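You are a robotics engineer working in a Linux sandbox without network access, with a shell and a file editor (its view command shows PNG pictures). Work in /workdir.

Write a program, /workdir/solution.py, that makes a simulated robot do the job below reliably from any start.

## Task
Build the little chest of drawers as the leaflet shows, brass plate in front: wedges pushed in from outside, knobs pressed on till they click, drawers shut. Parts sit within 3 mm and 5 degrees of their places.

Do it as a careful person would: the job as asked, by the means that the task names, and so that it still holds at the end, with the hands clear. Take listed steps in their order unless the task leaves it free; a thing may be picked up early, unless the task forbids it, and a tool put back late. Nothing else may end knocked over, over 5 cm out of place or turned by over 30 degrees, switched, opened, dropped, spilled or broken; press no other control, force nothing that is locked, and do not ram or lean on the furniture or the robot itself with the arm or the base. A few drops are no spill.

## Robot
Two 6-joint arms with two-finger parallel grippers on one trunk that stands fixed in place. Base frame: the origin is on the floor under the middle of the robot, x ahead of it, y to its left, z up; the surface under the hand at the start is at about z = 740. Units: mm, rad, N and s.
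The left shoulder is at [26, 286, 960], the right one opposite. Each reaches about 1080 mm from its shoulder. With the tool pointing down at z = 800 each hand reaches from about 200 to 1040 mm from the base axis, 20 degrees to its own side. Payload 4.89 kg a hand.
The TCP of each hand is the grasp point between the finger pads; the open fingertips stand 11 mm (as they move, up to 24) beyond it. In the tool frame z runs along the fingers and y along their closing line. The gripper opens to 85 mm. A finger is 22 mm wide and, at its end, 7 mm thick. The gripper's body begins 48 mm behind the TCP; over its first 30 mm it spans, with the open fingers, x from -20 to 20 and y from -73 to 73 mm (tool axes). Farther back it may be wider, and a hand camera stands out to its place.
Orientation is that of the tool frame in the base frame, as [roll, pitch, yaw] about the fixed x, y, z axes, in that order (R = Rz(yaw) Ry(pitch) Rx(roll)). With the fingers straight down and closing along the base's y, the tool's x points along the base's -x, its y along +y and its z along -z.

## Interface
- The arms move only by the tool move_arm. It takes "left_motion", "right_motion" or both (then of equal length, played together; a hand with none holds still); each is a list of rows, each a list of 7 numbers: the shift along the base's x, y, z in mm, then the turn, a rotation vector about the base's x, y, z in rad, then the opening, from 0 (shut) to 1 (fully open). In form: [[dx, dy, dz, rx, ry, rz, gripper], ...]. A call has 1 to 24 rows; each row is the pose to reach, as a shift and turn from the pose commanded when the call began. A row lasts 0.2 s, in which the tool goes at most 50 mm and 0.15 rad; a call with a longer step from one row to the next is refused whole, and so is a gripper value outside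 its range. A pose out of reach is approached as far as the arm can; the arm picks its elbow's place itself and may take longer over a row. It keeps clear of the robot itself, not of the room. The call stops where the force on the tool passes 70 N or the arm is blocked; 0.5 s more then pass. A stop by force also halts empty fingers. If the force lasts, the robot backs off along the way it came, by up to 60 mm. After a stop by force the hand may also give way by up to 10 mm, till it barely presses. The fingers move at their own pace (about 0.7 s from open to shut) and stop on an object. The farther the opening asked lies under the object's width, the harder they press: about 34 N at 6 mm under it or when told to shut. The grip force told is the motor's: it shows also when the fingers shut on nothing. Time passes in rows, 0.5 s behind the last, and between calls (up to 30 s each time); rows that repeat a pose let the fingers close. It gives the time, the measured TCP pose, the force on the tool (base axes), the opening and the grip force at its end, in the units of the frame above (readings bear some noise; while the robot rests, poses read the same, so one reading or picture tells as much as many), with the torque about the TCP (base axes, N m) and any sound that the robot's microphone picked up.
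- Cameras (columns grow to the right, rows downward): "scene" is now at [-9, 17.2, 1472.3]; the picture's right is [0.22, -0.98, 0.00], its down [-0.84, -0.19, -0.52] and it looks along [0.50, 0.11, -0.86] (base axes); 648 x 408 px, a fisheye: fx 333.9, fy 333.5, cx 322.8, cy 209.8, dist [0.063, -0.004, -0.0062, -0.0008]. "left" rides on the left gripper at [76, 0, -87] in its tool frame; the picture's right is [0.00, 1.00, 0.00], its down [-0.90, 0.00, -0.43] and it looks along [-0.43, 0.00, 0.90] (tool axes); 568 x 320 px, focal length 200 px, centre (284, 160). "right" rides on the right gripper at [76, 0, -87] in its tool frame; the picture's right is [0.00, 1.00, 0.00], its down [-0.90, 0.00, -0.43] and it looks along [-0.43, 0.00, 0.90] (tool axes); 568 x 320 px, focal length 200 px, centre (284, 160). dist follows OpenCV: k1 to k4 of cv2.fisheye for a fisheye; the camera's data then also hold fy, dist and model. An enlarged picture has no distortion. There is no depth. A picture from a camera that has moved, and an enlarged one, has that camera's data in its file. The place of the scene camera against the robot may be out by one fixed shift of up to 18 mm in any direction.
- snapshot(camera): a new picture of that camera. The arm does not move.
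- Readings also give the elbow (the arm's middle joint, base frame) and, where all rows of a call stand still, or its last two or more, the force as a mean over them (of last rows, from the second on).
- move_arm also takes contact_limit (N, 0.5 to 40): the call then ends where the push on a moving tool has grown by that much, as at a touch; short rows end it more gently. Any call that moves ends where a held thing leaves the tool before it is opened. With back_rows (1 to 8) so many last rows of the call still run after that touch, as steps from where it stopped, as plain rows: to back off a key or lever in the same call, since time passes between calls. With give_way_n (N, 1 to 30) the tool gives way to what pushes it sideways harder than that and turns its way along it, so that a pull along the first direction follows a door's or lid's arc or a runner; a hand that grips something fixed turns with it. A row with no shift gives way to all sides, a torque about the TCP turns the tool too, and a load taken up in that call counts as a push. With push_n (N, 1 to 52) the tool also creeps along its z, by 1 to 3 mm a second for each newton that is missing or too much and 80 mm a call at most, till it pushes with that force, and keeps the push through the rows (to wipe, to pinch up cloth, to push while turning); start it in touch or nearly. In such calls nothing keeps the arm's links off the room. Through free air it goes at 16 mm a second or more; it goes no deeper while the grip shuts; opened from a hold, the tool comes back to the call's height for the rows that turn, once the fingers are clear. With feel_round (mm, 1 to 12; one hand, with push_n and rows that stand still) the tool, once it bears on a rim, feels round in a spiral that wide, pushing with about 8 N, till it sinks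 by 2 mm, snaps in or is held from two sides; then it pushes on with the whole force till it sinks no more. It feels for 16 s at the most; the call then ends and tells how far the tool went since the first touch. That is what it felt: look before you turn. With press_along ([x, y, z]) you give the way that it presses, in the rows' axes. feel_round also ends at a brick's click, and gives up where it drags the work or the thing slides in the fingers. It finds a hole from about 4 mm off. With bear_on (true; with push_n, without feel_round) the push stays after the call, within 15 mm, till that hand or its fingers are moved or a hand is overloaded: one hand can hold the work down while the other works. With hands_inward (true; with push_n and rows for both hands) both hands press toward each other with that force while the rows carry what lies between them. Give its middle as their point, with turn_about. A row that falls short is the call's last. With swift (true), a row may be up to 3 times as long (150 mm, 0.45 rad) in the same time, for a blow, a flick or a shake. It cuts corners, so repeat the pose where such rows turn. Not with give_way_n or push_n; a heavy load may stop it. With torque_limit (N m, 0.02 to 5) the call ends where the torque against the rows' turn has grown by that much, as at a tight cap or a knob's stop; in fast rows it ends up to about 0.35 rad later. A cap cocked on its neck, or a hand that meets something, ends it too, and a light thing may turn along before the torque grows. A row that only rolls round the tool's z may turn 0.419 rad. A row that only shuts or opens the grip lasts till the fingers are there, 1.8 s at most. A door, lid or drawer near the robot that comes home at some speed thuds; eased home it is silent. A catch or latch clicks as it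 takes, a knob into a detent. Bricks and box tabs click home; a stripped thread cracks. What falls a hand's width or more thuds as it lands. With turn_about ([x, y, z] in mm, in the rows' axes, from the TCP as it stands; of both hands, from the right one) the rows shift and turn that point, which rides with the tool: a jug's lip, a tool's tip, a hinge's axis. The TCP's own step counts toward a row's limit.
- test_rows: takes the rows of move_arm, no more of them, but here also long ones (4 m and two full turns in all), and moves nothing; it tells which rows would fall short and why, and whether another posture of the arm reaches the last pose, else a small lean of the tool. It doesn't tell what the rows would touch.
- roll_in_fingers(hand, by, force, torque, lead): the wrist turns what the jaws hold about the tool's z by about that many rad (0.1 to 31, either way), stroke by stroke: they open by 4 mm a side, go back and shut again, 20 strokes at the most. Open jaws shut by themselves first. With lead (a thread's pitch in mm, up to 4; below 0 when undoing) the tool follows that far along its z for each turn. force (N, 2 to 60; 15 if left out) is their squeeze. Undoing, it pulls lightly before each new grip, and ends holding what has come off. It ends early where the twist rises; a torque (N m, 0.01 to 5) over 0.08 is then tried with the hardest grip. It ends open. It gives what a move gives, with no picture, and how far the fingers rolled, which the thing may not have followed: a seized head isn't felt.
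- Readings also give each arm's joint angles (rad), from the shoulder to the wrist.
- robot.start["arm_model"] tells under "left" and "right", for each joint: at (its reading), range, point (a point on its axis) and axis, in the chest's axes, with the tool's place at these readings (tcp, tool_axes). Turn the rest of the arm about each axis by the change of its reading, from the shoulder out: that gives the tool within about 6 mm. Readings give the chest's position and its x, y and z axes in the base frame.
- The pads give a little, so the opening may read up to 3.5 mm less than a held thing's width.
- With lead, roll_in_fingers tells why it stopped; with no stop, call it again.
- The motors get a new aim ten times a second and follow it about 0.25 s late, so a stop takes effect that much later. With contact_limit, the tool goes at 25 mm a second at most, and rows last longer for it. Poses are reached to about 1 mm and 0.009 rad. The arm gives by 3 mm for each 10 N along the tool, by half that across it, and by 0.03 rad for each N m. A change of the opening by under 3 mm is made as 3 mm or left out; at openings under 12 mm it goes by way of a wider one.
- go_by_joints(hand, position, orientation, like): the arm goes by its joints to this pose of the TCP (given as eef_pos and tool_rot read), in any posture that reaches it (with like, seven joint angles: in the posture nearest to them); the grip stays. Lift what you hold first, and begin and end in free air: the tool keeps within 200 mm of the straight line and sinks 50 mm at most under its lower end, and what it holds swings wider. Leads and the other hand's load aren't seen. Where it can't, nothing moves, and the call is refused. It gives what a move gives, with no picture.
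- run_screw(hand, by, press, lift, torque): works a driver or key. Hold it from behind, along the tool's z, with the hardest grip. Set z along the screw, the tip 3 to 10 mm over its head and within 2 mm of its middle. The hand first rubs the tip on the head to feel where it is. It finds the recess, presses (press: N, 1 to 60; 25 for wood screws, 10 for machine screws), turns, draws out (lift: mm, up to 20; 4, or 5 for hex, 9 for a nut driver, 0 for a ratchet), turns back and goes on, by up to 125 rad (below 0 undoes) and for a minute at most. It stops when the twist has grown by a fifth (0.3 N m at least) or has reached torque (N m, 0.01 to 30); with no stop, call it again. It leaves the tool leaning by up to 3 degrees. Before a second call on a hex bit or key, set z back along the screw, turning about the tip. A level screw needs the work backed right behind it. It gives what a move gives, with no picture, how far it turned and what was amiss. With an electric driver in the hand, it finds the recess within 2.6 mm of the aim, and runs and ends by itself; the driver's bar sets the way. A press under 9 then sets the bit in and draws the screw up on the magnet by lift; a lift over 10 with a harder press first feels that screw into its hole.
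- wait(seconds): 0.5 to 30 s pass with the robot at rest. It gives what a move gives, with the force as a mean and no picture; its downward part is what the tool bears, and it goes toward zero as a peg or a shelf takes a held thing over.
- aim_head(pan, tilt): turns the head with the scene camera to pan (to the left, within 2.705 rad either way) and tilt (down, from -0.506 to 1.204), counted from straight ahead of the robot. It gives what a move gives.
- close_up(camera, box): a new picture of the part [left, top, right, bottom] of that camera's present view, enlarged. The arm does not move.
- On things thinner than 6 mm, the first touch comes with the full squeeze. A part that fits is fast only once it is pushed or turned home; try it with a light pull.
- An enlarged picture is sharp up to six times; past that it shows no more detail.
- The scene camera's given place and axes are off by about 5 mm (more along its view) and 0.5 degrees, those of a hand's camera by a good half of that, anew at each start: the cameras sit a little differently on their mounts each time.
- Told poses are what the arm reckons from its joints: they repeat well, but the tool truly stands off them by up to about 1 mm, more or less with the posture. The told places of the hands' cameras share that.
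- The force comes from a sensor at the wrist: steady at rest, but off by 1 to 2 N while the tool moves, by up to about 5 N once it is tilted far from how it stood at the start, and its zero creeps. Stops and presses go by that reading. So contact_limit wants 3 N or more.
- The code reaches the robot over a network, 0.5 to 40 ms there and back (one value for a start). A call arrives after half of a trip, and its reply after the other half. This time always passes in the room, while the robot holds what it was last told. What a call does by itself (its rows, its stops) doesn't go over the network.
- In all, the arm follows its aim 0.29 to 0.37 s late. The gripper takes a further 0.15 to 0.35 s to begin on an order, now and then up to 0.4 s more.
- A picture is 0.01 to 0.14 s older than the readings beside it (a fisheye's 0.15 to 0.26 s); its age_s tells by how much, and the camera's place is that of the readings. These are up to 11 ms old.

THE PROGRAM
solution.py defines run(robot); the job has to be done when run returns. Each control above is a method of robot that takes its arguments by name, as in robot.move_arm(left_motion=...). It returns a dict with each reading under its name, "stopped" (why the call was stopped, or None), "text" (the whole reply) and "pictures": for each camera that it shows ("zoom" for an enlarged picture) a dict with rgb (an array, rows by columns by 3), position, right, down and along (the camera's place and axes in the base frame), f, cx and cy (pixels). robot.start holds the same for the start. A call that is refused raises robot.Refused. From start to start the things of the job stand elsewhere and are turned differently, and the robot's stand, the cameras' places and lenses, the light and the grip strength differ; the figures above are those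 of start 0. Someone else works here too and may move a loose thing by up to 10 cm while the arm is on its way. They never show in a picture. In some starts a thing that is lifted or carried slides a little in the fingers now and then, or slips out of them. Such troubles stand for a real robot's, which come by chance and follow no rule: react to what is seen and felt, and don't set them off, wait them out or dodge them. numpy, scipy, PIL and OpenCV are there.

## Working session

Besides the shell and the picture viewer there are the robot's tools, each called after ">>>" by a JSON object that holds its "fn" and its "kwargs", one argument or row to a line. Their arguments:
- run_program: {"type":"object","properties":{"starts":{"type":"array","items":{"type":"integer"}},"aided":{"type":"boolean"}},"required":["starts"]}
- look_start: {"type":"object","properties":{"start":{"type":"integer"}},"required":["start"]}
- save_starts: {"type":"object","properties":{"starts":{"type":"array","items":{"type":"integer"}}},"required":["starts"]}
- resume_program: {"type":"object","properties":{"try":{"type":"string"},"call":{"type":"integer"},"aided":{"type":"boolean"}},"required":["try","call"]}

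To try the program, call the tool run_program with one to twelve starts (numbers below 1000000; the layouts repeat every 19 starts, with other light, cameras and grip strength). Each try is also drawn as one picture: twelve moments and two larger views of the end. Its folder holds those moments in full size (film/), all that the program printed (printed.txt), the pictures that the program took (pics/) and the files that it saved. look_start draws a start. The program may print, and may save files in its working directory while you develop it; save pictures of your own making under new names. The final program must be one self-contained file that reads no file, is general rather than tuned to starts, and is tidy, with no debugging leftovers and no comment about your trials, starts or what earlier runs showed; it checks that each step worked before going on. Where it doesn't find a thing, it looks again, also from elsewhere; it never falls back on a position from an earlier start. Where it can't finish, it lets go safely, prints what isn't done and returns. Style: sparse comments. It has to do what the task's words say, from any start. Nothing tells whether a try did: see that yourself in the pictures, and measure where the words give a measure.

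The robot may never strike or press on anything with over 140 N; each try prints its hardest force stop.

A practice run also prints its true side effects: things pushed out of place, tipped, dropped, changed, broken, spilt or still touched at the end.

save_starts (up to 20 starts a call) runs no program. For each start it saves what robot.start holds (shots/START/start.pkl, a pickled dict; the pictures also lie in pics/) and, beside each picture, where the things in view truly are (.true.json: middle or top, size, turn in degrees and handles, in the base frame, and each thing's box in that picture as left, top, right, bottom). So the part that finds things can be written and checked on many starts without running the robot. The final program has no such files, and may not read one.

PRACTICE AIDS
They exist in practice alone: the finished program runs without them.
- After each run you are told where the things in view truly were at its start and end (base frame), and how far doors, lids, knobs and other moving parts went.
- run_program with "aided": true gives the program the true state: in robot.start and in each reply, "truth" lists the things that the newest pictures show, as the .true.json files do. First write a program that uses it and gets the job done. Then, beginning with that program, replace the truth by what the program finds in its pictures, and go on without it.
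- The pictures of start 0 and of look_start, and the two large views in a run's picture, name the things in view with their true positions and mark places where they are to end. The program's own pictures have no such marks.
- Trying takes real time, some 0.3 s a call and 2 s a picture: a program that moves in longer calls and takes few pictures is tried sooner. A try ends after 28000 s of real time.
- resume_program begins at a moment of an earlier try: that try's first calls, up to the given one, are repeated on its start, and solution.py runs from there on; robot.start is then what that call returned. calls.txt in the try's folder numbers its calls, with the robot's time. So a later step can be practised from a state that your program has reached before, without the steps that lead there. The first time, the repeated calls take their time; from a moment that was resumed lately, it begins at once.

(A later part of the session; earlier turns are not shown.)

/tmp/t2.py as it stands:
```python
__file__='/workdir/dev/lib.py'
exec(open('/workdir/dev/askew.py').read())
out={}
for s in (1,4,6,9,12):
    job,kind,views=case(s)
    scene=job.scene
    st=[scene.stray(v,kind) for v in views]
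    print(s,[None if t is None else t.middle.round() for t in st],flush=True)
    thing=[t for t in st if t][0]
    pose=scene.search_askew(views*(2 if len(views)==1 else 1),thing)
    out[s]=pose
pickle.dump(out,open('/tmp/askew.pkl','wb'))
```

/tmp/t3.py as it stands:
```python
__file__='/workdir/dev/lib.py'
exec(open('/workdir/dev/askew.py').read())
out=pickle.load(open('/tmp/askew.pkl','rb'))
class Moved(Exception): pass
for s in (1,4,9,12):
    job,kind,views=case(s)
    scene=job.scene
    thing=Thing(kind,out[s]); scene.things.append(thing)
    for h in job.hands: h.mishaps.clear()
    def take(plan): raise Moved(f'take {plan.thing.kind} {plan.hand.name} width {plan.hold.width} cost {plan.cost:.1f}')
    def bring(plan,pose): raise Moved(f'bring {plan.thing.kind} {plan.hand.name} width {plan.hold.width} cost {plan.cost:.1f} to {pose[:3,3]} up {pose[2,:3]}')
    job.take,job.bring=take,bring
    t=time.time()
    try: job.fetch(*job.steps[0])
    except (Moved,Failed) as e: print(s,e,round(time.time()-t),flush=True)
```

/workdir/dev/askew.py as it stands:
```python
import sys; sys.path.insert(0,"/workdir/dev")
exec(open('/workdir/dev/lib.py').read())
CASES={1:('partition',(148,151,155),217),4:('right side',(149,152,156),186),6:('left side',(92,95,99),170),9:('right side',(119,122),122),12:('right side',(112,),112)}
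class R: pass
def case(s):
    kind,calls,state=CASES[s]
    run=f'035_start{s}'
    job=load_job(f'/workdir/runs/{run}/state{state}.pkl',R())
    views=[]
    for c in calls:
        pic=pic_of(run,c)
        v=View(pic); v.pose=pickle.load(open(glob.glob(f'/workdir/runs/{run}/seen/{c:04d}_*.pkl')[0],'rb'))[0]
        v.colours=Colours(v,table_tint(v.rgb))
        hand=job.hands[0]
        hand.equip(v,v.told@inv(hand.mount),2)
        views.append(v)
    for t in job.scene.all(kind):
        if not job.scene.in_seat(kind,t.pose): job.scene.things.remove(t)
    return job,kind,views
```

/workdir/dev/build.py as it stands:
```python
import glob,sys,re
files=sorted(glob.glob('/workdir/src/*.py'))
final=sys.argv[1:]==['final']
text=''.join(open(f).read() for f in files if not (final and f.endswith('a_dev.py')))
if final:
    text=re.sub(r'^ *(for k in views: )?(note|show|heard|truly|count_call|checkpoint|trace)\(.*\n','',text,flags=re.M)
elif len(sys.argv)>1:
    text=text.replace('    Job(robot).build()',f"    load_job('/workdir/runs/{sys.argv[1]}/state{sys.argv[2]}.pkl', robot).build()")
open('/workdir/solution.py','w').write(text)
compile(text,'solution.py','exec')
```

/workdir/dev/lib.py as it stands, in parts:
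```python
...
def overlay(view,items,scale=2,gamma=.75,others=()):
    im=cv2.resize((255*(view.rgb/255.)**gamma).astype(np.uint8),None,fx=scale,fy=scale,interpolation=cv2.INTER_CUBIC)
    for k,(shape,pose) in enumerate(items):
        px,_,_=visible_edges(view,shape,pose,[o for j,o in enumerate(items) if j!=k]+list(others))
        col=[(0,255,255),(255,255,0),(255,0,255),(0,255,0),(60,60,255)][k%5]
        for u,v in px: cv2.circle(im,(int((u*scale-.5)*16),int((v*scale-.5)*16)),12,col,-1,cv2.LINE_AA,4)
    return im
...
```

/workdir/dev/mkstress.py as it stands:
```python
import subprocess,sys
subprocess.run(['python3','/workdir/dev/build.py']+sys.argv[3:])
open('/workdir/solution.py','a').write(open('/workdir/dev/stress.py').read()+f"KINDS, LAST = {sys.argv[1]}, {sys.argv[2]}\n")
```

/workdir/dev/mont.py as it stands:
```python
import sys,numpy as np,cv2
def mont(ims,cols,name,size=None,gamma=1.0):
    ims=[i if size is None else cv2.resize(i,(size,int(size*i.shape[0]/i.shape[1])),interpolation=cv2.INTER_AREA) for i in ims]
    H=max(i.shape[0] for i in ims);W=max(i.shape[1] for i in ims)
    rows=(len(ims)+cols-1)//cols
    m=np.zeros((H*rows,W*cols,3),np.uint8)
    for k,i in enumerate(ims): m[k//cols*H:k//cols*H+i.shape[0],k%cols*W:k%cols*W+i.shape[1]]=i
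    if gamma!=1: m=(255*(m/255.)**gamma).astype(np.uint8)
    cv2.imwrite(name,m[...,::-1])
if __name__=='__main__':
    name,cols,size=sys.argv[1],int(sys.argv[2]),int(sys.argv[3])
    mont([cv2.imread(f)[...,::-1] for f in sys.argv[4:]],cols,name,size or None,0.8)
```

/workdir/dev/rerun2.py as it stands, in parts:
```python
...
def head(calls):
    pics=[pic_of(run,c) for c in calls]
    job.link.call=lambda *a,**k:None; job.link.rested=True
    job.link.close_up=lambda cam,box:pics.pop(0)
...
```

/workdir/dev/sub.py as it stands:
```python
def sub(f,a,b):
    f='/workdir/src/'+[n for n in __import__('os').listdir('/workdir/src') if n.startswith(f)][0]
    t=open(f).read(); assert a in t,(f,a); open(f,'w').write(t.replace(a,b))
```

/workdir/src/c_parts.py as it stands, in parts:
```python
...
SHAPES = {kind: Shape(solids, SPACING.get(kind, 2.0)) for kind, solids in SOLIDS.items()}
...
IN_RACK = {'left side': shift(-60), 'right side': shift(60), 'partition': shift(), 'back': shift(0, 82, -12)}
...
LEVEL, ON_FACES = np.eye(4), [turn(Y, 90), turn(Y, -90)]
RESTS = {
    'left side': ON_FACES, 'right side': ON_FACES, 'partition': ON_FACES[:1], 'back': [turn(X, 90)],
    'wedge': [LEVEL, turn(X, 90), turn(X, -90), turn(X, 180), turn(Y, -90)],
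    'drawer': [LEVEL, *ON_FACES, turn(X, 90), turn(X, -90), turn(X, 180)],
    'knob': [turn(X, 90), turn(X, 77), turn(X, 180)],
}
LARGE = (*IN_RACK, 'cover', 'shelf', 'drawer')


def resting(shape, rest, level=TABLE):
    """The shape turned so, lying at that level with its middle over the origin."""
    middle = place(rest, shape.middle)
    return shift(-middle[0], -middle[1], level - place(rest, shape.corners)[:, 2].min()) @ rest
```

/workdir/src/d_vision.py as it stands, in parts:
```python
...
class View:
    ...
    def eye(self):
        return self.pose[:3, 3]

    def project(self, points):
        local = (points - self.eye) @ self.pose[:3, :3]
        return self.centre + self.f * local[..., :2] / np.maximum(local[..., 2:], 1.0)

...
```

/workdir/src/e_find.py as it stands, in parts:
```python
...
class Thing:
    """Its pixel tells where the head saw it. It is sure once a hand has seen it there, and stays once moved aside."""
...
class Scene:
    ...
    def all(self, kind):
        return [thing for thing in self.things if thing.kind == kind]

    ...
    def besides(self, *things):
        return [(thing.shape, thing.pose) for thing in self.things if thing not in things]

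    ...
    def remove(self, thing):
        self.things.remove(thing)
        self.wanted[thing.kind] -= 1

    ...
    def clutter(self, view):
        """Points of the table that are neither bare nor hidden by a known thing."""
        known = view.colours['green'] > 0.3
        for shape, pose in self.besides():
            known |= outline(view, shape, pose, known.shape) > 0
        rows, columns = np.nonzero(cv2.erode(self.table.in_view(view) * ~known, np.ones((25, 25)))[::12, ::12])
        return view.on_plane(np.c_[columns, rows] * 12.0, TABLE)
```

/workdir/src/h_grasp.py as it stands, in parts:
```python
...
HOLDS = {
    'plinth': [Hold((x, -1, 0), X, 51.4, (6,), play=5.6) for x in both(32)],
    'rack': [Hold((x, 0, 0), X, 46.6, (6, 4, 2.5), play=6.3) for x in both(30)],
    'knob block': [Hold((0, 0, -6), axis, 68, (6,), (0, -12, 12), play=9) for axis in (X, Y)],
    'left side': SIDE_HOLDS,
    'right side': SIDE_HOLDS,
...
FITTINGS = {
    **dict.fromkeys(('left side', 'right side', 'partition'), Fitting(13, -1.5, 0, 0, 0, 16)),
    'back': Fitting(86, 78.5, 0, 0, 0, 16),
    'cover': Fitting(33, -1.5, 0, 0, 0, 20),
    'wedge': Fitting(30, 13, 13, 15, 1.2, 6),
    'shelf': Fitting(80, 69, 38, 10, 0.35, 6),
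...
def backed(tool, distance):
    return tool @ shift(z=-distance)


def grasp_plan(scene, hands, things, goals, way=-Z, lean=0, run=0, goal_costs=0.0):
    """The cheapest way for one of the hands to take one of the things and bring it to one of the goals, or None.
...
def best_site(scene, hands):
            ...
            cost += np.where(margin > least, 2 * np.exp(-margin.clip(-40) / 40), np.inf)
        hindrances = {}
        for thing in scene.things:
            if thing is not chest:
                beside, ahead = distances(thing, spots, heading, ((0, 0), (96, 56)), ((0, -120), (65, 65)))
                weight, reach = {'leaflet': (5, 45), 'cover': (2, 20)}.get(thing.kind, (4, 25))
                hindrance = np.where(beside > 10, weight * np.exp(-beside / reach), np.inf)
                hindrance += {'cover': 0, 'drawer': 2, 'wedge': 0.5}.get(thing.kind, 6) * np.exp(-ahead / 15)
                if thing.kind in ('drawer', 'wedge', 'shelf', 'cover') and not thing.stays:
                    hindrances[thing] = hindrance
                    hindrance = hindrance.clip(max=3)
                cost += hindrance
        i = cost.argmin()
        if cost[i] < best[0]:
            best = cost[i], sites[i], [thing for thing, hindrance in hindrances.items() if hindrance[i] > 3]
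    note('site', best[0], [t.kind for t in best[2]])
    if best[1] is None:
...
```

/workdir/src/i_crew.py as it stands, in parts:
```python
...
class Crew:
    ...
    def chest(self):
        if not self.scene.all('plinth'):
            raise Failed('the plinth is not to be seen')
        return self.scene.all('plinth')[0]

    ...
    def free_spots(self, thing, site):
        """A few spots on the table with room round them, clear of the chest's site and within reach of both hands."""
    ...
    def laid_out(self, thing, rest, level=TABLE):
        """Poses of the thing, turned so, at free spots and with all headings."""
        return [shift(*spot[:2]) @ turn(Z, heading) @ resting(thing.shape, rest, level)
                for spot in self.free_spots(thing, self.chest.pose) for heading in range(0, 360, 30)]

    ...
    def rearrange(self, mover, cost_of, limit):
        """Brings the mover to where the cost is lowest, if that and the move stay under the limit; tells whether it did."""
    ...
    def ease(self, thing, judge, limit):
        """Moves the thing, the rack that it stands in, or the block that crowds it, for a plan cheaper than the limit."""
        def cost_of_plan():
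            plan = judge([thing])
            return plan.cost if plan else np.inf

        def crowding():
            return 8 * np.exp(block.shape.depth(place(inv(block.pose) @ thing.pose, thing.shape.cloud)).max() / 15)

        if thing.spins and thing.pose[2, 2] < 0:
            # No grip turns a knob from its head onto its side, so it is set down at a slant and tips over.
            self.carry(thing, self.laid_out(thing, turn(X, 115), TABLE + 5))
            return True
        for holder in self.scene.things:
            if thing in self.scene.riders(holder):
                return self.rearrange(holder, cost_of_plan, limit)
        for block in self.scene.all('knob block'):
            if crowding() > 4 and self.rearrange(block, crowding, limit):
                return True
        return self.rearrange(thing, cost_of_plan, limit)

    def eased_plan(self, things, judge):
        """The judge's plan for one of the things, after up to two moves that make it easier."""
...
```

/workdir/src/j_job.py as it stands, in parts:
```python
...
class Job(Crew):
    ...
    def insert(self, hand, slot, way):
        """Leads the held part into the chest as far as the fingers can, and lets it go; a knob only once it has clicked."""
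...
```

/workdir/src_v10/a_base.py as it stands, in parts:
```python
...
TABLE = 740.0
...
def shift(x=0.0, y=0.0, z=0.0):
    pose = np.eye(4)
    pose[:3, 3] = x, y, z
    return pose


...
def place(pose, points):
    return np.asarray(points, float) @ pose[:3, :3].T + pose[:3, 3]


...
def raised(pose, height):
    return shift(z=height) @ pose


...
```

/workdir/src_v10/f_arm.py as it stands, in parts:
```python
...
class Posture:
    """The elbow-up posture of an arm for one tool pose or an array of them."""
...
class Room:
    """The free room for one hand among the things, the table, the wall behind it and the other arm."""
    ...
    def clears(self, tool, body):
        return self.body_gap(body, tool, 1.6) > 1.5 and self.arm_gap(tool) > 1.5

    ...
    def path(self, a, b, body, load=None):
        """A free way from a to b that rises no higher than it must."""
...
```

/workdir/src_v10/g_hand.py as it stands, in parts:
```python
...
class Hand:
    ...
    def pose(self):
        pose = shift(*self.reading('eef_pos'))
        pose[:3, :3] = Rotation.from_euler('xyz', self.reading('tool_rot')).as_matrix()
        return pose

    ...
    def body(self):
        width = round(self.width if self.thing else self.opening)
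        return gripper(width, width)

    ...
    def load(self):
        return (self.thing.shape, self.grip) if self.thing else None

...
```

```bash
cd /workdir && cat > /tmp/t4.py <<'EOF'
__file__='/workdir/dev/lib.py'
exec(open('/workdir/dev/askew.py').read())
out=pickle.load(open('/tmp/askew.pkl','rb'))
job,kind,views=case(12)
scene=job.scene
thing=Thing(kind,out[12]); scene.things.append(thing)
p=grasp_plan(scene,job.hands,[thing],[thing.pose])
print(p.hand.name,p.hold.width,p.cost,p.grip, Posture(p.hand.shoulder,thing.pose@p.grip).tilt)
print(job.free_spots(thing,job.chest.pose))
for hand in job.hands:
  room=Room(hand,scene.table,scene.besides())
  for hold in HOLDS[kind]:
    ok=[]
    for g in hold.grips:
        tool=thing.pose@g
        if Posture(hand.shoulder,tool).possible and all(room.clears(x,hold.body) for x in (tool,backed(tool,15),backed(tool,45),raised(tool,30))):
            flat=resting(thing.shape,thing.pose@np.eye(4)) 
            fl=resting(thing.shape,ON_FACES[0])
            ok.append((round(float(Posture(hand.shoulder,tool).tilt)),round(place(fl@g,hold.body.corners)[:,2].min()-TABLE,1)))
    print(hand.name,hold.width,ok)
EOF
python3 /tmp/t4.py | cat
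```

```text
right 50 6.225647297310015 [[ -0.09   0.     1.   -16.97]
 [  0.    -1.     0.     0.  ]
 [  1.     0.     0.09 -13.48]
 [  0.     0.     0.     1.  ]] 0.9685981442361227
[array([ 480., -100.,  740.])]
left 12 []
left 36 []
left 50 [(49, np.float64(-16.2)), (49, np.float64(-15.0)), (44, np.float64(-4.4)), (44, np.float64(-4.6)), (44, np.float64(-3.1)), (39, np.float64(-2.1)), (39, np.float64(-0.6)), (39, np.float64(-0.6)), (39, np.float64(-2.1)), (39, np.float64(0.8)), (34, np.float64(-1.4)), (34, np.float64(-0.1)), (34, np.float64(0.2)), (34, np.float64(-1.1)), (34, np.float64(1.4)), (29, np.float64(-0.6)), (29, np.float64(-1.8)), (29, np.float64(0.5)), (29, np.float64(1.0)), (29, np.float64(-0.1)), (29, np.float64(2.1)), (24, np.float64(0.2)), (24, np.float64(-0.8)), (24, np.float64(1.9)), (24, np.float64(0.9)), (24, np.float64(2.9)), (19, np.float64(-2.6)), (19, np.float64(1.0)), (19, np.float64(0.1)), (19, np.float64(2.8)), (19, np.float64(2.0)), (19, np.float64(3.6)), (14, np.float64(-1.6)), (14, np.float64(1.9)), (14, np.float64(1.2)), (14, np.float64(3.7)), (14, np.float64(3.1)), (9, np.float64(-0.7)), (9, np.float64(2.8)), (9, np.float64(2.2)), (9, np.float64(4.7)), (9, np.float64(4.2)), (4, np.float64(0.4)), (4, np.float64(3.7)), (4, np.float64(3.3)), (4, np.float64(5.7)), (4, np.float64(5.3)), (1, np.float64(1.7)), (1, np.float64(1.5)), (1, np.float64(4.6)), (1, np.float64(4.5)), (1, np.float64(6.6)), (1, np.float64(6.5)), (6, np.float64(2.6)), (6, np.float64(2.6)), (6, np.float64(5.6)), (6, np.float64(5.6)), (6, np.float64(7.6)), (6, np.float64(7.6)), (11, np.float64(1.8)), (11, np.float64(4.8)), (11, np.float64(6.8)), (16, np.float64(1.1)), (16, np.float64(4.0)), (16, np.float64(6.0)), (21, np.float64(0.4)), (21, np.float64(3.3)), (21, np.float64(5.2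)), (54, np.float64(-2.0)), (54, np.float64(-1.0)), (49, np.float64(-1.6)), (49, np.float64(-2.1)), (49, np.float64(-0.5)), (44, np.float64(-1.2)), (44, np.float64(-1.4)), (44, np.float64(0.1)), (39, np.float64(-2.1)), (39, np.float64(-0.6)), (39, np.float64(-0.6)), (39, np.float64(0.8)), (39, np.float64(-2.1)), (34, np.float64(-1.4)), (34, np.float64(-0.1)), (34, np.float64(0.2)), (34, np.float64(1.4)), (34, np.float64(-1.1)), (29, np.float64(-0.6)), (29, np.float64(0.5)), (29, np.float64(-1.8)), (29, np.float64(1.0)), (29, np.float64(2.1)), (29, np.float64(-0.1)), (24, np.float64(0.2)), (24, np.float64(-0.8)), (24, np.float64(1.9)), (24, np.float64(2.9)), (24, np.float64(0.9)), (19, np.float64(-2.6)), (19, np.float64(1.0)), (19, np.float64(0.1)), (19, np.float64(2.8)), (19, np.float64(3.6)), (19, np.float64(2.0)), (14, np.float64(-1.6)), (14, np.float64(1.9)), (14, np.float64(1.2)), (14, np.float64(3.7)), (14, np.float64(3.1)), (9, np.float64(-0.7)), (9, np.float64(2.8)), (9, np.float64(2.2)), (9, np.float64(4.7)), (9, np.float64(4.2)), (4, np.float64(0.4)), (4, np.float64(3.7)), (4, np.float64(3.3)), (4, np.float64(5.7)), (4, np.float64(5.3)), (1, np.float64(1.7)), (1, np.float64(1.5)), (1, np.float64(4.6)), (1, np.float64(4.5)), (1, np.float64(6.6)), (1, np.float64(6.5)), (6, np.float64(2.6)), (6, np.float64(2.6)), (6, np.float64(5.6)), (6, np.float64(5.6)), (6, np.float64(7.6)), (6, np.float64(7.6)), (11, np.float64(1.8)), (11, np.float64(4.8)), (11, np.float64(6.8)), (16, np.float64(1.1)), (16, np.float64(4.0)), (16, np.float64(6.0)), (21, np.float64(0.4)), (21, np.float64(3.3)), (21, np.float64(5.2))]
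right 12 []
right 36 []
right 50 [(24, np.float64(0.2)), (24, np.float64(-0.8)), (24, np.float64(1.9)), (24, np.float64(2.9)), (24, np.float64(0.9)), (19, np.float64(-2.6)), (19, np.float64(1.0)), (19, np.float64(0.1)), (19, np.float64(2.8)), (19, np.float64(3.6)), (19, np.float64(2.0)), (14, np.float64(-1.6)), (14, np.float64(1.9)), (14, np.float64(1.2)), (14, np.float64(3.7)), (14, np.float64(3.1)), (9, np.float64(-0.7)), (9, np.float64(2.8)), (9, np.float64(2.2)), (9, np.float64(4.7)), (9, np.float64(4.2)), (4, np.float64(0.4)), (4, np.float64(3.7)), (4, np.float64(3.3)), (4, np.float64(5.7)), (4, np.float64(5.3)), (1, np.float64(1.7)), (1, np.float64(1.5)), (1, np.float64(4.6)), (1, np.float64(4.5)), (1, np.float64(6.6)), (1, np.float64(6.5)), (6, np.float64(2.6)), (6, np.float64(2.6)), (6, np.float64(5.6)), (6, np.float64(5.6)), (6, np.float64(7.6)), (6, np.float64(7.6)), (11, np.float64(1.8)), (11, np.float64(4.8)), (11, np.float64(6.8)), (16, np.float64(1.1)), (16, np.float64(4.0)), (16, np.float64(6.0)), (21, np.float64(0.4)), (21, np.float64(3.3)), (21, np.float64(5.2))]
```

```bash
cd /workdir && cat > /tmp/t4.py <<'EOF'
__file__='/workdir/dev/lib.py'
exec(open('/workdir/dev/askew.py').read())
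out=pickle.load(open('/tmp/askew.pkl','rb'))
ims=[]
for s in (4,9,12):
    job,kind,views=case(s)
    scene=job.scene
    thing=Thing(kind,out[s]); scene.things.append(thing)
    v=job.head.view
    spots=job.free_spots(thing,job.chest.pose)
    im=overlay(v,scene.besides()+[(thing.shape,shift(*sp[:2])@resting(thing.shape,ON_FACES[0])) for sp in spots],1)
    for p in v.project(scene.clutter(v)): cv2.circle(im,tuple(map(int,p)),4,(255,0,0),-1)
    ims.append(im)
kind,slot,way=job.steps[0]
fitting, direction = FITTINGS[kind], job.chest.pose[:3, :3] @ way
goals = [job.chest.pose @ slot]
poses=job.laid_out(thing,ON_FACES[0]); home=thing.pose
for p in poses:
    thing.pose=p; a=grasp_plan(scene,job.hands,[thing],goals,direction,0,13)
    thing.pose=home; b=grasp_plan(scene,job.hands,[thing],[p])
    print(a and round(a.cost,1), b and round(b.cost,1))
mont(ims,3,'/tmp/m1.png',660)
EOF
python3 /tmp/t4.py | cat
```

```text
None None
None 6.5
None None
None 6.4
10.1 None
None 6.4
None None
None None
None None
None None
None 6.4
None 6.6
```

View /tmp/m1.png

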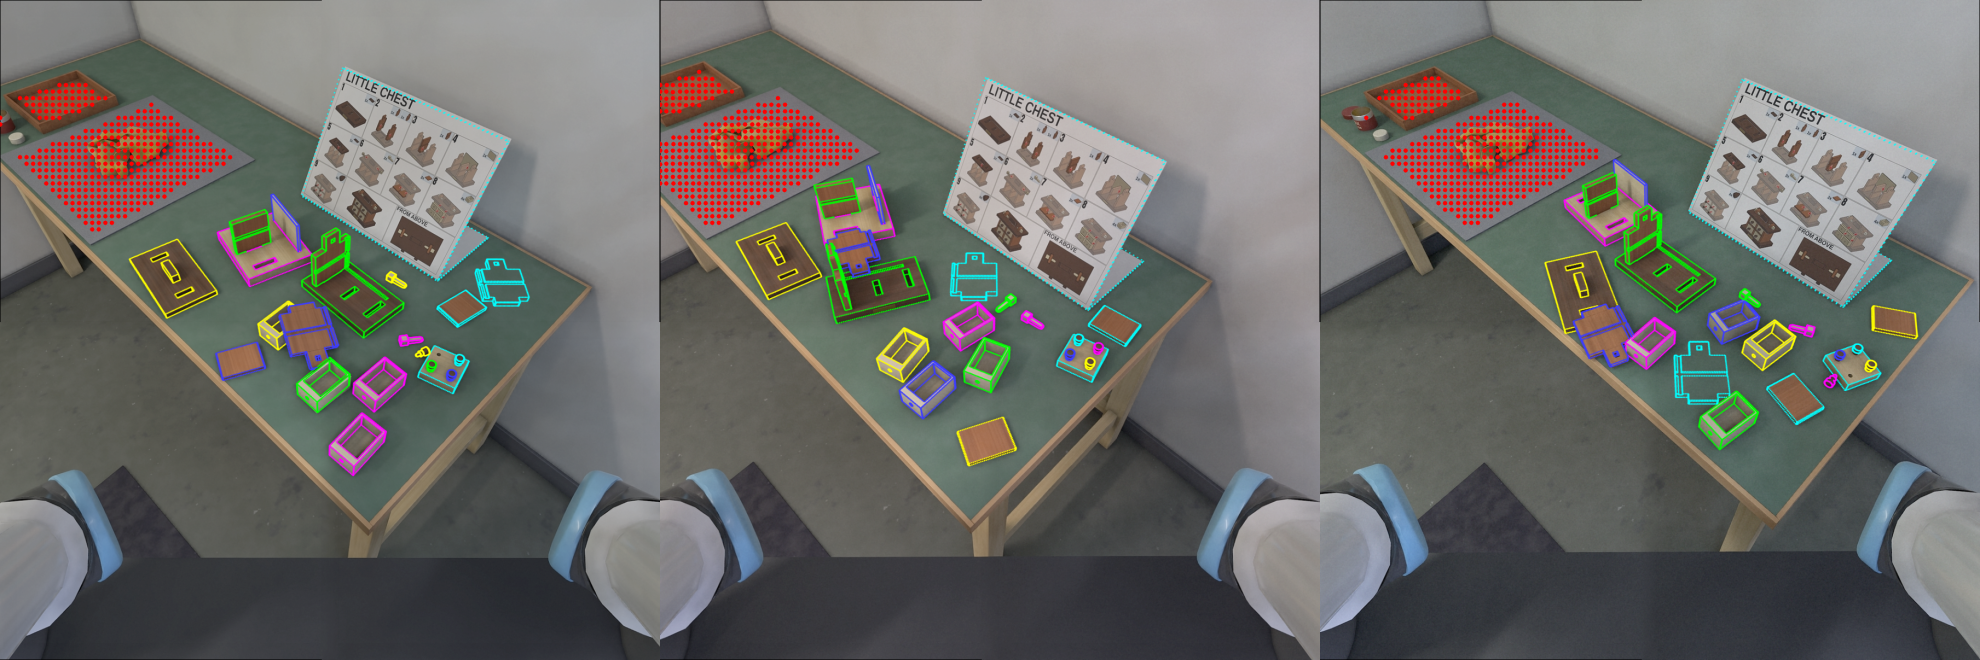

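```bash
cd /workdir && python3 - <<'EOF'
import sys,re
sys.path.insert(0,'dev')
from sub import sub
sub('i_', '''        taken = self.scene.besides(thing) + [(SHAPES['cover'], site @ shift(y=y)) for y in (0, -110)]
''', '''        kept_clear = [site] if thing.kind in IN_RACK else [site, site @ shift(y=-110)]
        taken = self.scene.besides(thing) + [(SHAPES['cover'], pose) for pose in kept_clear]
''')
sub('i_', '''            with contextlib.suppress(Failed):
                return [self.laid_out(thing, rest) for rest in [thing.pose] + RESTS.get(thing.kind, [])[:3]]
''', '''            leans = thing.kind in LARGE and np.abs(thing.pose[2, :3]).max() < 0.9997
            rests = [thing.pose] * (not leans) + RESTS.get(thing.kind, [LEVEL])[:3]
            with contextlib.suppress(Failed):
                return [self.laid_out(thing, rest) for rest in rests]
''')
EOF
python3 /tmp/t3.py | cat
```

```text
1 take partition left width 12 cost 0.2 0
  rearrange right side inf 10.13 14.81
4 bring right side right width 36 cost 14.8 to [ 745.5  -399.17  746.  ] up [-1.  0.  0.] 2
  rearrange right side inf 9.37 16.23
9 bring right side left width 50 cost 16.2 to [745.5   64.17 746.  ] up [-1.  0.  0.] 3
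  rearrange right side inf 10.06 None
  rearrange right side inf 8.68 None
12 there is no way to take the right side 10
```

```bash
cd /workdir && python3 - <<'EOF'
import sys,re
sys.path.insert(0,'dev')
from sub import sub
sub('i_', '''        """Moves the thing, the rack that it stands in, or the block that crowds it, for a plan cheaper than the limit."""
''', '''        """Moves the thing, the rack that it stands in, or what crowds it, for a plan cheaper than the limit."""
''')
sub('i_', '''        return self.rearrange(thing, cost_of_plan, limit)

''', '''        if self.rearrange(thing, cost_of_plan, limit):
            return True
        for other in list(self.scene.things):
            near = np.linalg.norm(other.middle - thing.middle) < thing.shape.radius + other.shape.radius + 40
            if limit == np.inf and near and other is not thing and other.kind in LOOSE:
                self.scene.things.remove(other)
                in_the_way = cost_of_plan() < limit
                self.scene.things.append(other)
                if in_the_way and self.rearrange(other, cost_of_plan, limit):
                    return True
        return False

''')
sub('c_', '''LARGE = (*IN_RACK, 'cover', 'shelf', 'drawer')
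''', '''LOOSE = 'cover', 'wedge', 'shelf', 'drawer'
LARGE = *IN_RACK, 'cover', 'shelf', 'drawer'
''')
sub('h_', '''thing.kind in ('drawer', 'wedge', 'shelf', 'cover') and''', '''thing.kind in LOOSE and''')
EOF
python3 /tmp/t3.py | cat
```

```text
1 take partition left width 12 cost 0.2 0
  rearrange right side inf 10.13 14.81
4 bring right side right width 36 cost 14.8 to [ 745.5  -399.17  746.  ] up [-1.  0.  0.] 2
  rearrange right side inf 9.37 16.23
9 bring right side left width 50 cost 16.2 to [745.5   64.17 746.  ] up [-1.  0.  0.] 3
  rearrange right side inf 10.06 None
  rearrange right side inf 8.68 None
  rearrange drawer inf 10.12 11.28
12 bring drawer left width 50.9 cost 11.3 to [480.04 -70.03 740.  ] up [0. 0. 1.] 16
```

```bash
cd /workdir && python3 dev/mkstress.py "{'left side': .75, 'right side': .75, 'partition': .75}" 2 && python3 -c "import ast;ast.parse(open('solution.py').read())" && tail -3 solution.py
```

```text
Crew.travel, Job.mount = dropping_travel, stopping_mount
KINDS, LAST = {'left side': .75, 'right side': .75, 'partition': .75}, 2
```

>>> {"fn": "run_program", "kwargs": {
  "starts": [1,4,6,9,12,3,15,18],
  "aided": true
}}

```text
start 1: the program ran to its end; ended at 475 s after 263 calls; force stops 0; side effects: none; picture: runs/036_start1/film.png
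truly, at the start (base frame, mm): chest plinth middle [692.0, 154.0, 749.0], turned 122.0 degrees; left chest side middle [924.0, 274.0, 813.0], turned -139.0 degrees; right chest side middle [834.0, 194.0, 813.0], turned -139.0 degrees; chest partition middle [879.0, 234.0, 796.0], turned -139.0 degrees; chest backboard middle [933.0, 173.0, 789.0], turned -139.0 degrees; chest shelf middle [378.0, 28.0, 744.0], turned -126.0 degrees; chest shelf middle [503.0, -130.0, 744.0], turned 137.0 degrees; chest cover board middle [864.0, 418.0, 757.0], turned 45.0 degrees; tusk wedge middle [729.0, -72.0, 747.0], turned -141.0 degrees; tusk wedge middle [676.0, -162.0, 747.0], turned 34.0 degrees; small drawer middle [525.0, 115.0, 758.0], turned -139.0 degrees; small drawer middle [485.0, 33.0, 758.0], turned -134.0 degrees; small drawer middle [629.0, 33.0, 758.0], turned -134.0 degrees; small drawer middle [600.0, -49.0, 758.0], turned -143.0 degrees; drawer knob middle [587.0, -183.0, 763.0], turned -145.0 degrees; drawer knob middle [609.0, -214.0, 763.0], turned -145.0 degrees
truly, at the end (base frame, mm): chest plinth middle [692.0, 200.0, 749.0], turned -69.0 degrees; left chest side middle [670.0, 259.0, 809.0], turned 111.0 degrees; right chest side middle [715.0, 140.0, 809.0], turned -69.0 degrees; chest partition middle [687.0, 198.0, 792.0], turned -69.0 degrees; chest backboard middle [933.0, 173.0, 789.0], turned -139.0 degrees; chest shelf middle [378.0, 28.0, 744.0], turned -126.0 degrees; chest shelf middle [503.0, -130.0, 744.0], turned 137.0 degrees; chest cover board middle [864.0, 418.0, 757.0], turned 45.0 degrees; tusk wedge middle [729.0, -72.0, 747.0], turned -141.0 degrees; small drawer middle [525.0, 115.0, 758.0], turned -139.0 degrees;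 small drawer middle [485.0, 33.0, 758.0], turned -134.0 degrees; small drawer middle [629.0, 33.0, 758.0], turned -134.0 degrees; small drawer middle [600.0, -49.0, 758.0], turned -143.0 degrees; drawer knob middle [587.0, -183.0, 763.0], turned -145.0 degrees; drawer knob middle [556.0, -205.0, 763.0], turned -145.0 degrees; drawer knob middle [578.0, -236.0, 763.0], turned -145.0 degrees
Setback: the plinth slipped out of the left hand
Setback: the left side slipped out of the left hand
Setback: the partition slipped out of the left hand
The chest is built.

start 4: the program ran to its end; ended at 495 s after 275 calls; force stops 0; side effects: none; picture: runs/036_start4/film.png
truly, at the start (base frame, mm): chest plinth middle [737.0, -14.0, 749.0], turned 136.0 degrees; left chest side middle [860.0, 203.0, 813.0], turned -150.0 degrees; right chest side middle [756.0, 143.0, 813.0], turned -150.0 degrees; chest partition middle [808.0, 173.0, 796.0], turned -150.0 degrees; chest backboard middle [849.0, 102.0, 789.0], turned -150.0 degrees; chest shelf middle [517.0, 171.0, 744.0], turned 19.0 degrees; chest shelf middle [648.0, -261.0, 744.0], turned -145.0 degrees; chest cover board middle [733.0, 339.0, 757.0], turned 35.0 degrees; tusk wedge middle [722.0, -136.0, 747.0], turned -129.0 degrees; tusk wedge middle [565.0, -151.0, 747.0], turned -81.0 degrees; small drawer middle [591.0, 94.0, 758.0], turned -133.0 degrees; small drawer middle [457.0, 16.0, 758.0], turned -136.0 degrees; small drawer middle [608.0, -36.0, 758.0], turned -132.0 degrees; small drawer middle [459.0, -82.0, 758.0], turned -136.0 degrees; drawer knob middle [490.0, -175.0, 763.0], turned -121.0 degrees; drawer knob middle [534.0, -168.0, 747.0], turned 157.0 degrees
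truly, at the end (base frame, mm): chest plinth middle [679.0, -39.0, 749.0], turned -137.0 degrees; left chest side middle [727.0, 5.0, 809.0], turned -137.0 degrees; right chest side middle [632.0, -82.0, 809.0], turned -137.0 degrees; chest partition middle [676.0, -35.0, 792.0], turned -137.0 degrees; chest backboard middle [849.0, 102.0, 789.0], turned -150.0 degrees; chest shelf middle [517.0, 171.0, 744.0], turned 19.0 degrees; chest shelf middle [648.0, -261.0, 744.0], turned -145.0 degrees; chest cover board middle [733.0, 339.0, 757.0], turned 35.0 degrees; tusk wedge middle [722.0, -136.0, 747.0], turned -129.0 degrees; tusk wedge middle [565.0, -151.0, 747.0], turned -81.0 degrees; small drawer middle [591.0, 94.0, 758.0], turned -133.0 degrees; small drawer middle [457.0, 16.0, 758.0], turned -136.0 degrees; small drawer middle [345.0, -40.0, 758.0], turned -132.0 degrees; small drawer middle [459.0, -82.0, 758.0], turned -136.0 degrees; drawer knob middle [490.0, -175.0, 763.0], turned -121.0 degrees; drawer knob middle [534.0, -168.0, 747.0], turned 157.0 degrees
Setback: the left side slipped out of the left hand
Setback: the right side slipped out of the left hand
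The chest is built.

start 6: the program ran to its end; ended at 754 s after 416 calls; force stops 0; side effects: none; picture: runs/036_start6/film.png
truly, at the start (base frame, mm): chest plinth middle [730.0, -6.0, 749.0], turned -42.0 degrees; left chest side middle [936.0, 132.0, 813.0], turned -128.0 degrees; right chest side middle [862.0, 38.0, 813.0], turned -128.0 degrees; chest partition middle [899.0, 85.0, 796.0], turned -128.0 degrees; chest backboard middle [963.0, 34.0, 789.0], turned -128.0 degrees; chest shelf middle [361.0, -207.0, 744.0], turned -155.0 degrees; chest shelf middle [434.0, -329.0, 744.0], turned -133.0 degrees; chest cover board middle [777.0, 223.0, 757.0], turned -127.0 degrees; tusk wedge middle [691.0, -283.0, 747.0], turned -126.0 degrees; tusk wedge middle [560.0, -260.0, 747.0], turned 96.0 degrees; small drawer middle [567.0, -57.0, 758.0], turned -128.0 degrees; small drawer middle [444.0, -66.0, 758.0], turned -152.0 degrees; small drawer middle [649.0, -155.0, 758.0], turned -104.0 degrees; small drawer middle [486.0, -193.0, 758.0], turned -131.0 degrees; drawer knob middle [531.0, -341.0, 763.0], turned -138.0 degrees; drawer knob middle [557.0, -369.0, 763.0], turned -138.0 degrees
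truly, at the end (base frame, mm): chest plinth middle [692.0, 20.0, 749.0], turned -70.0 degrees; left chest side middle [670.0, 80.0, 809.0], turned -70.0 degrees; right chest side middle [714.0, -40.0, 809.0], turned -70.0 degrees; chest partition middle [838.0, 16.0, 766.0], turned 52.0 degrees; chest backboard middle [963.0, 34.0, 789.0], turned -128.0 degrees; chest shelf middle [361.0, -207.0, 744.0], turned -155.0 degrees; chest shelf middle [434.0, -329.0, 744.0], turned -133.0 degrees; chest cover board middle [777.0, 223.0, 757.0], turned -127.0 degrees; tusk wedge middle [691.0, -283.0, 747.0], turned -126.0 degrees; tusk wedge middle [560.0, -260.0, 747.0], turned 96.0 degrees; small drawer middle [567.0, -57.0, 758.0], turned -128.0 degrees; small drawer middle [444.0, -66.0, 758.0], turned -152.0 degrees; small drawer middle [649.0, -155.0, 758.0], turned -104.0 degrees; small drawer middle [486.0, -193.0, 758.0], turned -131.0 degrees; drawer knob middle [531.0, -341.0, 763.0], turned -138.0 degrees; drawer knob middle [557.0, -369.0, 763.0], turned -138.0 degrees
Setback: the left side slipped out of the left hand
Setback: the right side slipped out of the left hand
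Setback: the partition slipped out of the left hand
Setback: there is no way to take the partition
Setback: there is no way to take the partition
Setback: there is no way to take the partition
Setback: there is no way to take the partition
Setback: there is no way to take the partition
Setback: there is no way to take the partition
Setback: there is no way to take the partition
Not done: partition, back, cover, wedge, wedge, shelf, shelf, drawer, drawer, drawer, drawer, knob, knob, knob, knob

start 9: the program ran to its end; ended at 584 s after 326 calls; force stops 0; side effects: none; picture: runs/036_start9/film.png
truly, at the start (base frame, mm): chest plinth middle [718.0, 125.0, 749.0], turned 61.0 degrees; left chest side middle [956.0, 340.0, 813.0], turned -162.0 degrees; right chest side middle [842.0, 302.0, 813.0], turned -162.0 degrees; chest partition middle [899.0, 321.0, 796.0], turned -162.0 degrees; chest backboard middle [925.0, 244.0, 789.0], turned -162.0 degrees; chest shelf middle [351.0, -6.0, 744.0], turned 19.0 degrees; chest shelf middle [590.0, -252.0, 744.0], turned -38.0 degrees; chest cover board middle [770.0, 440.0, 757.0], turned -145.0 degrees; tusk wedge middle [642.0, -43.0, 747.0], turned 133.0 degrees; tusk wedge middle [599.0, -96.0, 747.0], turned -128.0 degrees; small drawer middle [512.0, 143.0, 758.0], turned -121.0 degrees; small drawer middle [440.0, 93.0, 758.0], turned -131.0 degrees; small drawer middle [577.0, 26.0, 758.0], turned -142.0 degrees; small drawer middle [491.0, -8.0, 758.0], turned -116.0 degrees; drawer knob middle [504.0, -154.0, 763.0], turned -121.0 degrees; drawer knob middle [537.0, -173.0, 763.0], turned -121.0 degrees
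truly, at the end (base frame, mm): chest plinth middle [681.0, 212.0, 749.0], turned -70.0 degrees; left chest side middle [660.0, 273.0, 809.0], turned -70.0 degrees; right chest side middle [703.0, 152.0, 809.0], turned -70.0 degrees; chest partition middle [676.0, 210.0, 792.0], turned -70.0 degrees; chest backboard middle [925.0, 244.0, 789.0], turned -162.0 degrees; chest shelf middle [351.0, -6.0, 744.0], turned 19.0 degrees; chest shelf middle [590.0, -252.0, 744.0], turned -38.0 degrees; chest cover board middle [770.0, 440.0, 757.0], turned -145.0 degrees; tusk wedge middle [642.0, -43.0, 747.0], turned 133.0 degrees; tusk wedge middle [599.0, -96.0, 747.0], turned -128.0 degrees; small drawer middle [512.0, 143.0, 758.0], turned -121.0 degrees; small drawer middle [440.0, 93.0, 758.0], turned -131.0 degrees; small drawer middle [577.0, 26.0, 758.0], turned -142.0 degrees; small drawer middle [491.0, -8.0, 758.0], turned -116.0 degrees; drawer knob middle [504.0, -154.0, 763.0], turned -121.0 degrees; drawer knob middle [537.0, -173.0, 763.0], turned -121.0 degrees
Setback: the left side slipped out of the left hand
Setback: the right side slipped out of the left hand
Setback: the partition slipped out of the left hand
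Setback: the partition slipped out of the left hand
The chest is built.

start 12: the program ran to its end; ended at 742 s after 383 calls; force stops 0; side effects: none; picture: runs/036_start12/film.png
truly, at the start (base frame, mm): chest plinth middle [748.0, -104.0, 749.0], turned -56.0 degrees; left chest side middle [965.0, 136.0, 813.0], turned -143.0 degrees; right chest side middle [869.0, 64.0, 813.0], turned -143.0 degrees; chest partition middle [917.0, 100.0, 796.0], turned -143.0 degrees; chest backboard middle [966.0, 35.0, 789.0], turned -143.0 degrees; chest shelf middle [426.0, -259.0, 744.0], turned -61.0 degrees; chest shelf middle [595.0, -483.0, 744.0], turned -15.0 degrees; chest cover board middle [680.0, 128.0, 757.0], turned 18.0 degrees; tusk wedge middle [655.0, -212.0, 747.0], turned -136.0 degrees; tusk wedge middle [577.0, -300.0, 747.0], turned 69.0 degrees; small drawer middle [536.0, -9.0, 758.0], turned -134.0 degrees; small drawer middle [377.0, -138.0, 758.0], turned -143.0 degrees; small drawer middle [586.0, -169.0, 758.0], turned -153.0 degrees; small drawer middle [531.0, -228.0, 758.0], turned -141.0 degrees; drawer knob middle [498.0, -346.0, 763.0], turned -159.0 degrees; drawer knob middle [512.0, -382.0, 763.0], turned -159.0 degrees
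truly, at the end (base frame, mm): chest plinth middle [728.0, -41.0, 749.0], turned -138.0 degrees; left chest side middle [775.0, 3.0, 809.0], turned -137.0 degrees; right chest side middle [681.0, -84.0, 809.0], turned -138.0 degrees; chest partition middle [786.0, 211.0, 754.0], turned 36.0 degrees; chest backboard middle [966.0, 35.0, 789.0], turned -143.0 degrees; chest shelf middle [426.0, -259.0, 744.0], turned -61.0 degrees; chest shelf middle [595.0, -483.0, 744.0], turned -15.0 degrees; chest cover board middle [680.0, 128.0, 757.0], turned 18.0 degrees; tusk wedge middle [655.0, -212.0, 747.0], turned -136.0 degrees; tusk wedge middle [577.0, -300.0, 747.0], turned 69.0 degrees; small drawer middle [536.0, -9.0, 758.0], turned -134.0 degrees; small drawer middle [377.0, -138.0, 758.0], turned -143.0 degrees; small drawer middle [586.0, -169.0, 758.0], turned -153.0 degrees; small drawer middle [531.0, -228.0, 758.0], turned -141.0 degrees; drawer knob middle [498.0, -346.0, 763.0], turned -159.0 degrees; drawer knob middle [512.0, -382.0, 763.0], turned -159.0 degrees
Setback: the left side slipped out of the left hand
Setback: the right side slipped out of the left hand
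Setback: the partition slipped out of the left hand
Setback: there is no way to take the partition
Setback: there is no way to take the partition
Setback: there is no way to take the partition
Setback: there is no way to take the partition
Setback: there is no way to take the partition
Setback: there is no way to take the partition
Setback: there is no way to take the partition
Not done: partition, back, cover, wedge, wedge, shelf, shelf, drawer, drawer, drawer, drawer, knob, knob, knob, knob

start 3: the program ran to its end; ended at 911 s after 486 calls; force stops 0; side effects: none; picture: runs/036_start3/film.png
truly, at the start (base frame, mm): chest plinth middle [628.0, 215.0, 749.0], turned -76.0 degrees; left chest side middle [933.0, 338.0, 813.0], turned -124.0 degrees; right chest side middle [867.0, 238.0, 813.0], turned -124.0 degrees; chest partition middle [900.0, 288.0, 796.0], turned -124.0 degrees; chest backboard middle [968.0, 243.0, 789.0], turned -124.0 degrees; chest shelf middle [334.0, 18.0, 744.0], turned -174.0 degrees; chest shelf middle [431.0, -87.0, 744.0], turned -133.0 degrees; chest cover board middle [800.0, 414.0, 757.0], turned -128.0 degrees; tusk wedge middle [701.0, 78.0, 747.0], turned -171.0 degrees; tusk wedge middle [634.0, -115.0, 747.0], turned 20.0 degrees; small drawer middle [478.0, 164.0, 758.0], turned -130.0 degrees; small drawer middle [415.0, 111.0, 758.0], turned -125.0 degrees; small drawer middle [529.0, 66.0, 758.0], turned -128.0 degrees; small drawer middle [496.0, -20.0, 758.0], turned -144.0 degrees; drawer knob middle [515.0, -124.0, 763.0], turned -150.0 degrees; drawer knob middle [534.0, -157.0, 763.0], turned -150.0 degrees
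truly, at the end (base frame, mm): chest plinth middle [668.0, 224.0, 749.0], turned -85.0 degrees; left chest side middle [857.0, 288.0, 808.0], turned -124.0 degrees; right chest side middle [867.0, 238.0, 813.0], turned -124.0 degrees; chest partition middle [900.0, 288.0, 796.0], turned -124.0 degrees; chest backboard middle [968.0, 243.0, 789.0], turned -124.0 degrees; chest shelf middle [334.0, 18.0, 744.0], turned -174.0 degrees; chest shelf middle [431.0, -87.0, 744.0], turned -133.0 degrees; chest cover board middle [800.0, 414.0, 757.0], turned -128.0 degrees; tusk wedge middle [701.0, 78.0, 747.0], turned -171.0 degrees; tusk wedge middle [634.0, -115.0, 747.0], turned 20.0 degrees; small drawer middle [478.0, 164.0, 758.0], turned -130.0 degrees; small drawer middle [415.0, 111.0, 758.0], turned -125.0 degrees; small drawer middle [529.0, 66.0, 758.0], turned -128.0 degrees; small drawer middle [496.0, -20.0, 758.0], turned -144.0 degrees; drawer knob middle [515.0, -124.0, 763.0], turned -150.0 degrees; drawer knob middle [534.0, -157.0, 763.0], turned -150.0 degrees
Setback: the left side slipped out of the left hand
Setback: there is no way to take the left side
Setback: there is no way to take the left side
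Setback: the left side is not where it was
Setback: no left side is to be seen
Setback: there is no way to take the left side
Setback: there is no way to take the left side
Setback: there is no way to take the left side
Not done: left side, right side, partition, back, cover, wedge, wedge, shelf, shelf, drawer, drawer, drawer, drawer, knob, knob, knob, knob

start 15: the program ran to its end; ended at 1090 s after 665 calls; force stops 0; side effects: chest left on the floor; picture: runs/036_start15/film.png
truly, at the start (base frame, mm): chest plinth middle [706.0, 194.0, 749.0], turned 87.0 degrees; left chest side middle [913.0, 379.0, 813.0], turned -123.0 degrees; right chest side middle [848.0, 278.0, 813.0], turned -123.0 degrees; chest partition middle [881.0, 328.0, 796.0], turned -123.0 degrees; chest backboard middle [949.0, 284.0, 789.0], turned -123.0 degrees; chest shelf middle [379.0, 14.0, 744.0], turned -25.0 degrees; chest shelf middle [510.0, -90.0, 744.0], turned -143.0 degrees; chest cover board middle [827.0, 501.0, 757.0], turned -146.0 degrees; tusk wedge middle [678.0, -6.0, 747.0], turned 65.0 degrees; tusk wedge middle [623.0, -42.0, 747.0], turned 29.0 degrees; small drawer middle [527.0, 152.0, 758.0], turned -143.0 degrees; small drawer middle [443.0, 109.0, 758.0], turned -120.0 degrees; small drawer middle [592.0, 61.0, 758.0], turned -134.0 degrees; small drawer middle [534.0, 6.0, 758.0], turned -147.0 degrees; drawer knob middle [681.0, -93.0, 763.0], turned -156.0 degrees; drawer knob middle [697.0, -128.0, 763.0], turned -156.0 degrees
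truly, at the end (base frame, mm): chest plinth middle [681.0, 236.0, 749.0], turned -69.0 degrees; left chest side middle [-387.0, 464.0, 51.0], turned -96.0 degrees; right chest side middle [848.0, 278.0, 813.0], turned -123.0 degrees; chest partition middle [881.0, 328.0, 796.0], turned -123.0 degrees; chest backboard middle [949.0, 284.0, 789.0], turned -123.0 degrees; chest shelf middle [379.0, 14.0, 744.0], turned -25.0 degrees; chest shelf middle [510.0, -90.0, 744.0], turned -143.0 degrees; chest cover board middle [827.0, 501.0, 757.0], turned -146.0 degrees; tusk wedge middle [678.0, -6.0, 747.0], turned 65.0 degrees; tusk wedge middle [623.0, -42.0, 747.0], turned 29.0 degrees; small drawer middle [527.0, 152.0, 758.0], turned -143.0 degrees; small drawer middle [443.0, 109.0, 758.0], turned -120.0 degrees; small drawer middle [592.0, 61.0, 758.0], turned -134.0 degrees; small drawer middle [534.0, 6.0, 758.0], turned -147.0 degrees; drawer knob middle [681.0, -93.0, 763.0], turned -156.0 degrees; drawer knob middle [697.0, -128.0, 763.0], turned -156.0 degrees
Setback: the left side slipped out of the left hand
Setback: no left side is to be seen
Setback: no left side is to be seen
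Setback: no left side is to be seen
Setback: no left side is to be seen
Setback: no left side is to be seen
Setback: no left side is to be seen
Setback: no left side is to be seen
Not done: left side, right side, partition, back, cover, wedge, wedge, shelf, shelf, drawer, drawer, drawer, drawer, knob, knob, knob, knob

start 18: the program ran to its end; ended at 419 s after 242 calls; force stops 0; side effects: none; picture: runs/036_start18/film.png
truly, at the start (base frame, mm): chest plinth middle [560.0, 3.0, 749.0], turned 77.0 degrees; left chest side middle [603.0, 308.0, 813.0], turned -72.0 degrees; right chest side middle [640.0, 194.0, 813.0], turned -72.0 degrees; chest partition middle [621.0, 251.0, 796.0], turned -72.0 degrees; chest backboard middle [699.0, 277.0, 789.0], turned -72.0 degrees; chest shelf middle [401.0, -367.0, 744.0], turned -10.0 degrees; chest shelf middle [574.0, -366.0, 744.0], turned 121.0 degrees; chest cover board middle [462.0, 295.0, 757.0], turned -83.0 degrees; tusk wedge middle [729.0, -96.0, 747.0], turned -52.0 degrees; tusk wedge middle [735.0, -175.0, 747.0], turned 36.0 degrees; small drawer middle [405.0, -99.0, 758.0], turned -102.0 degrees; small drawer middle [421.0, -236.0, 758.0], turned -86.0 degrees; small drawer middle [606.0, -166.0, 758.0], turned -100.0 degrees; small drawer middle [527.0, -258.0, 758.0], turned -124.0 degrees; drawer knob middle [726.0, -282.0, 763.0], turned -89.0 degrees; drawer knob middle [773.0, -241.0, 746.0], turned 67.0 degrees
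truly, at the end (base frame, mm): chest plinth middle [584.0, 8.0, 749.0], turned -101.0 degrees; left chest side middle [596.0, 71.0, 809.0], turned -101.0 degrees; right chest side middle [572.0, -55.0, 809.0], turned -101.0 degrees; chest partition middle [578.0, 9.0, 792.0], turned -101.0 degrees; chest backboard middle [699.0, 277.0, 789.0], turned -72.0 degrees; chest shelf middle [401.0, -367.0, 744.0], turned -10.0 degrees; chest shelf middle [574.0, -366.0, 744.0], turned 121.0 degrees; chest cover board middle [462.0, 295.0, 757.0], turned -83.0 degrees; tusk wedge middle [729.0, -96.0, 747.0], turned -52.0 degrees; tusk wedge middle [735.0, -175.0, 747.0], turned 36.0 degrees; small drawer middle [405.0, -99.0, 758.0], turned -102.0 degrees; small drawer middle [421.0, -236.0, 758.0], turned -86.0 degrees; small drawer middle [606.0, -166.0, 758.0], turned -100.0 degrees; small drawer middle [527.0, -258.0, 758.0], turned -124.0 degrees; drawer knob middle [726.0, -282.0, 763.0], turned -89.0 degrees; drawer knob middle [773.0, -241.0, 746.0], turned 67.0 degrees
Setback: the right side slipped out of the left hand
Setback: the partition slipped out of the left hand
The chest is built.
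```

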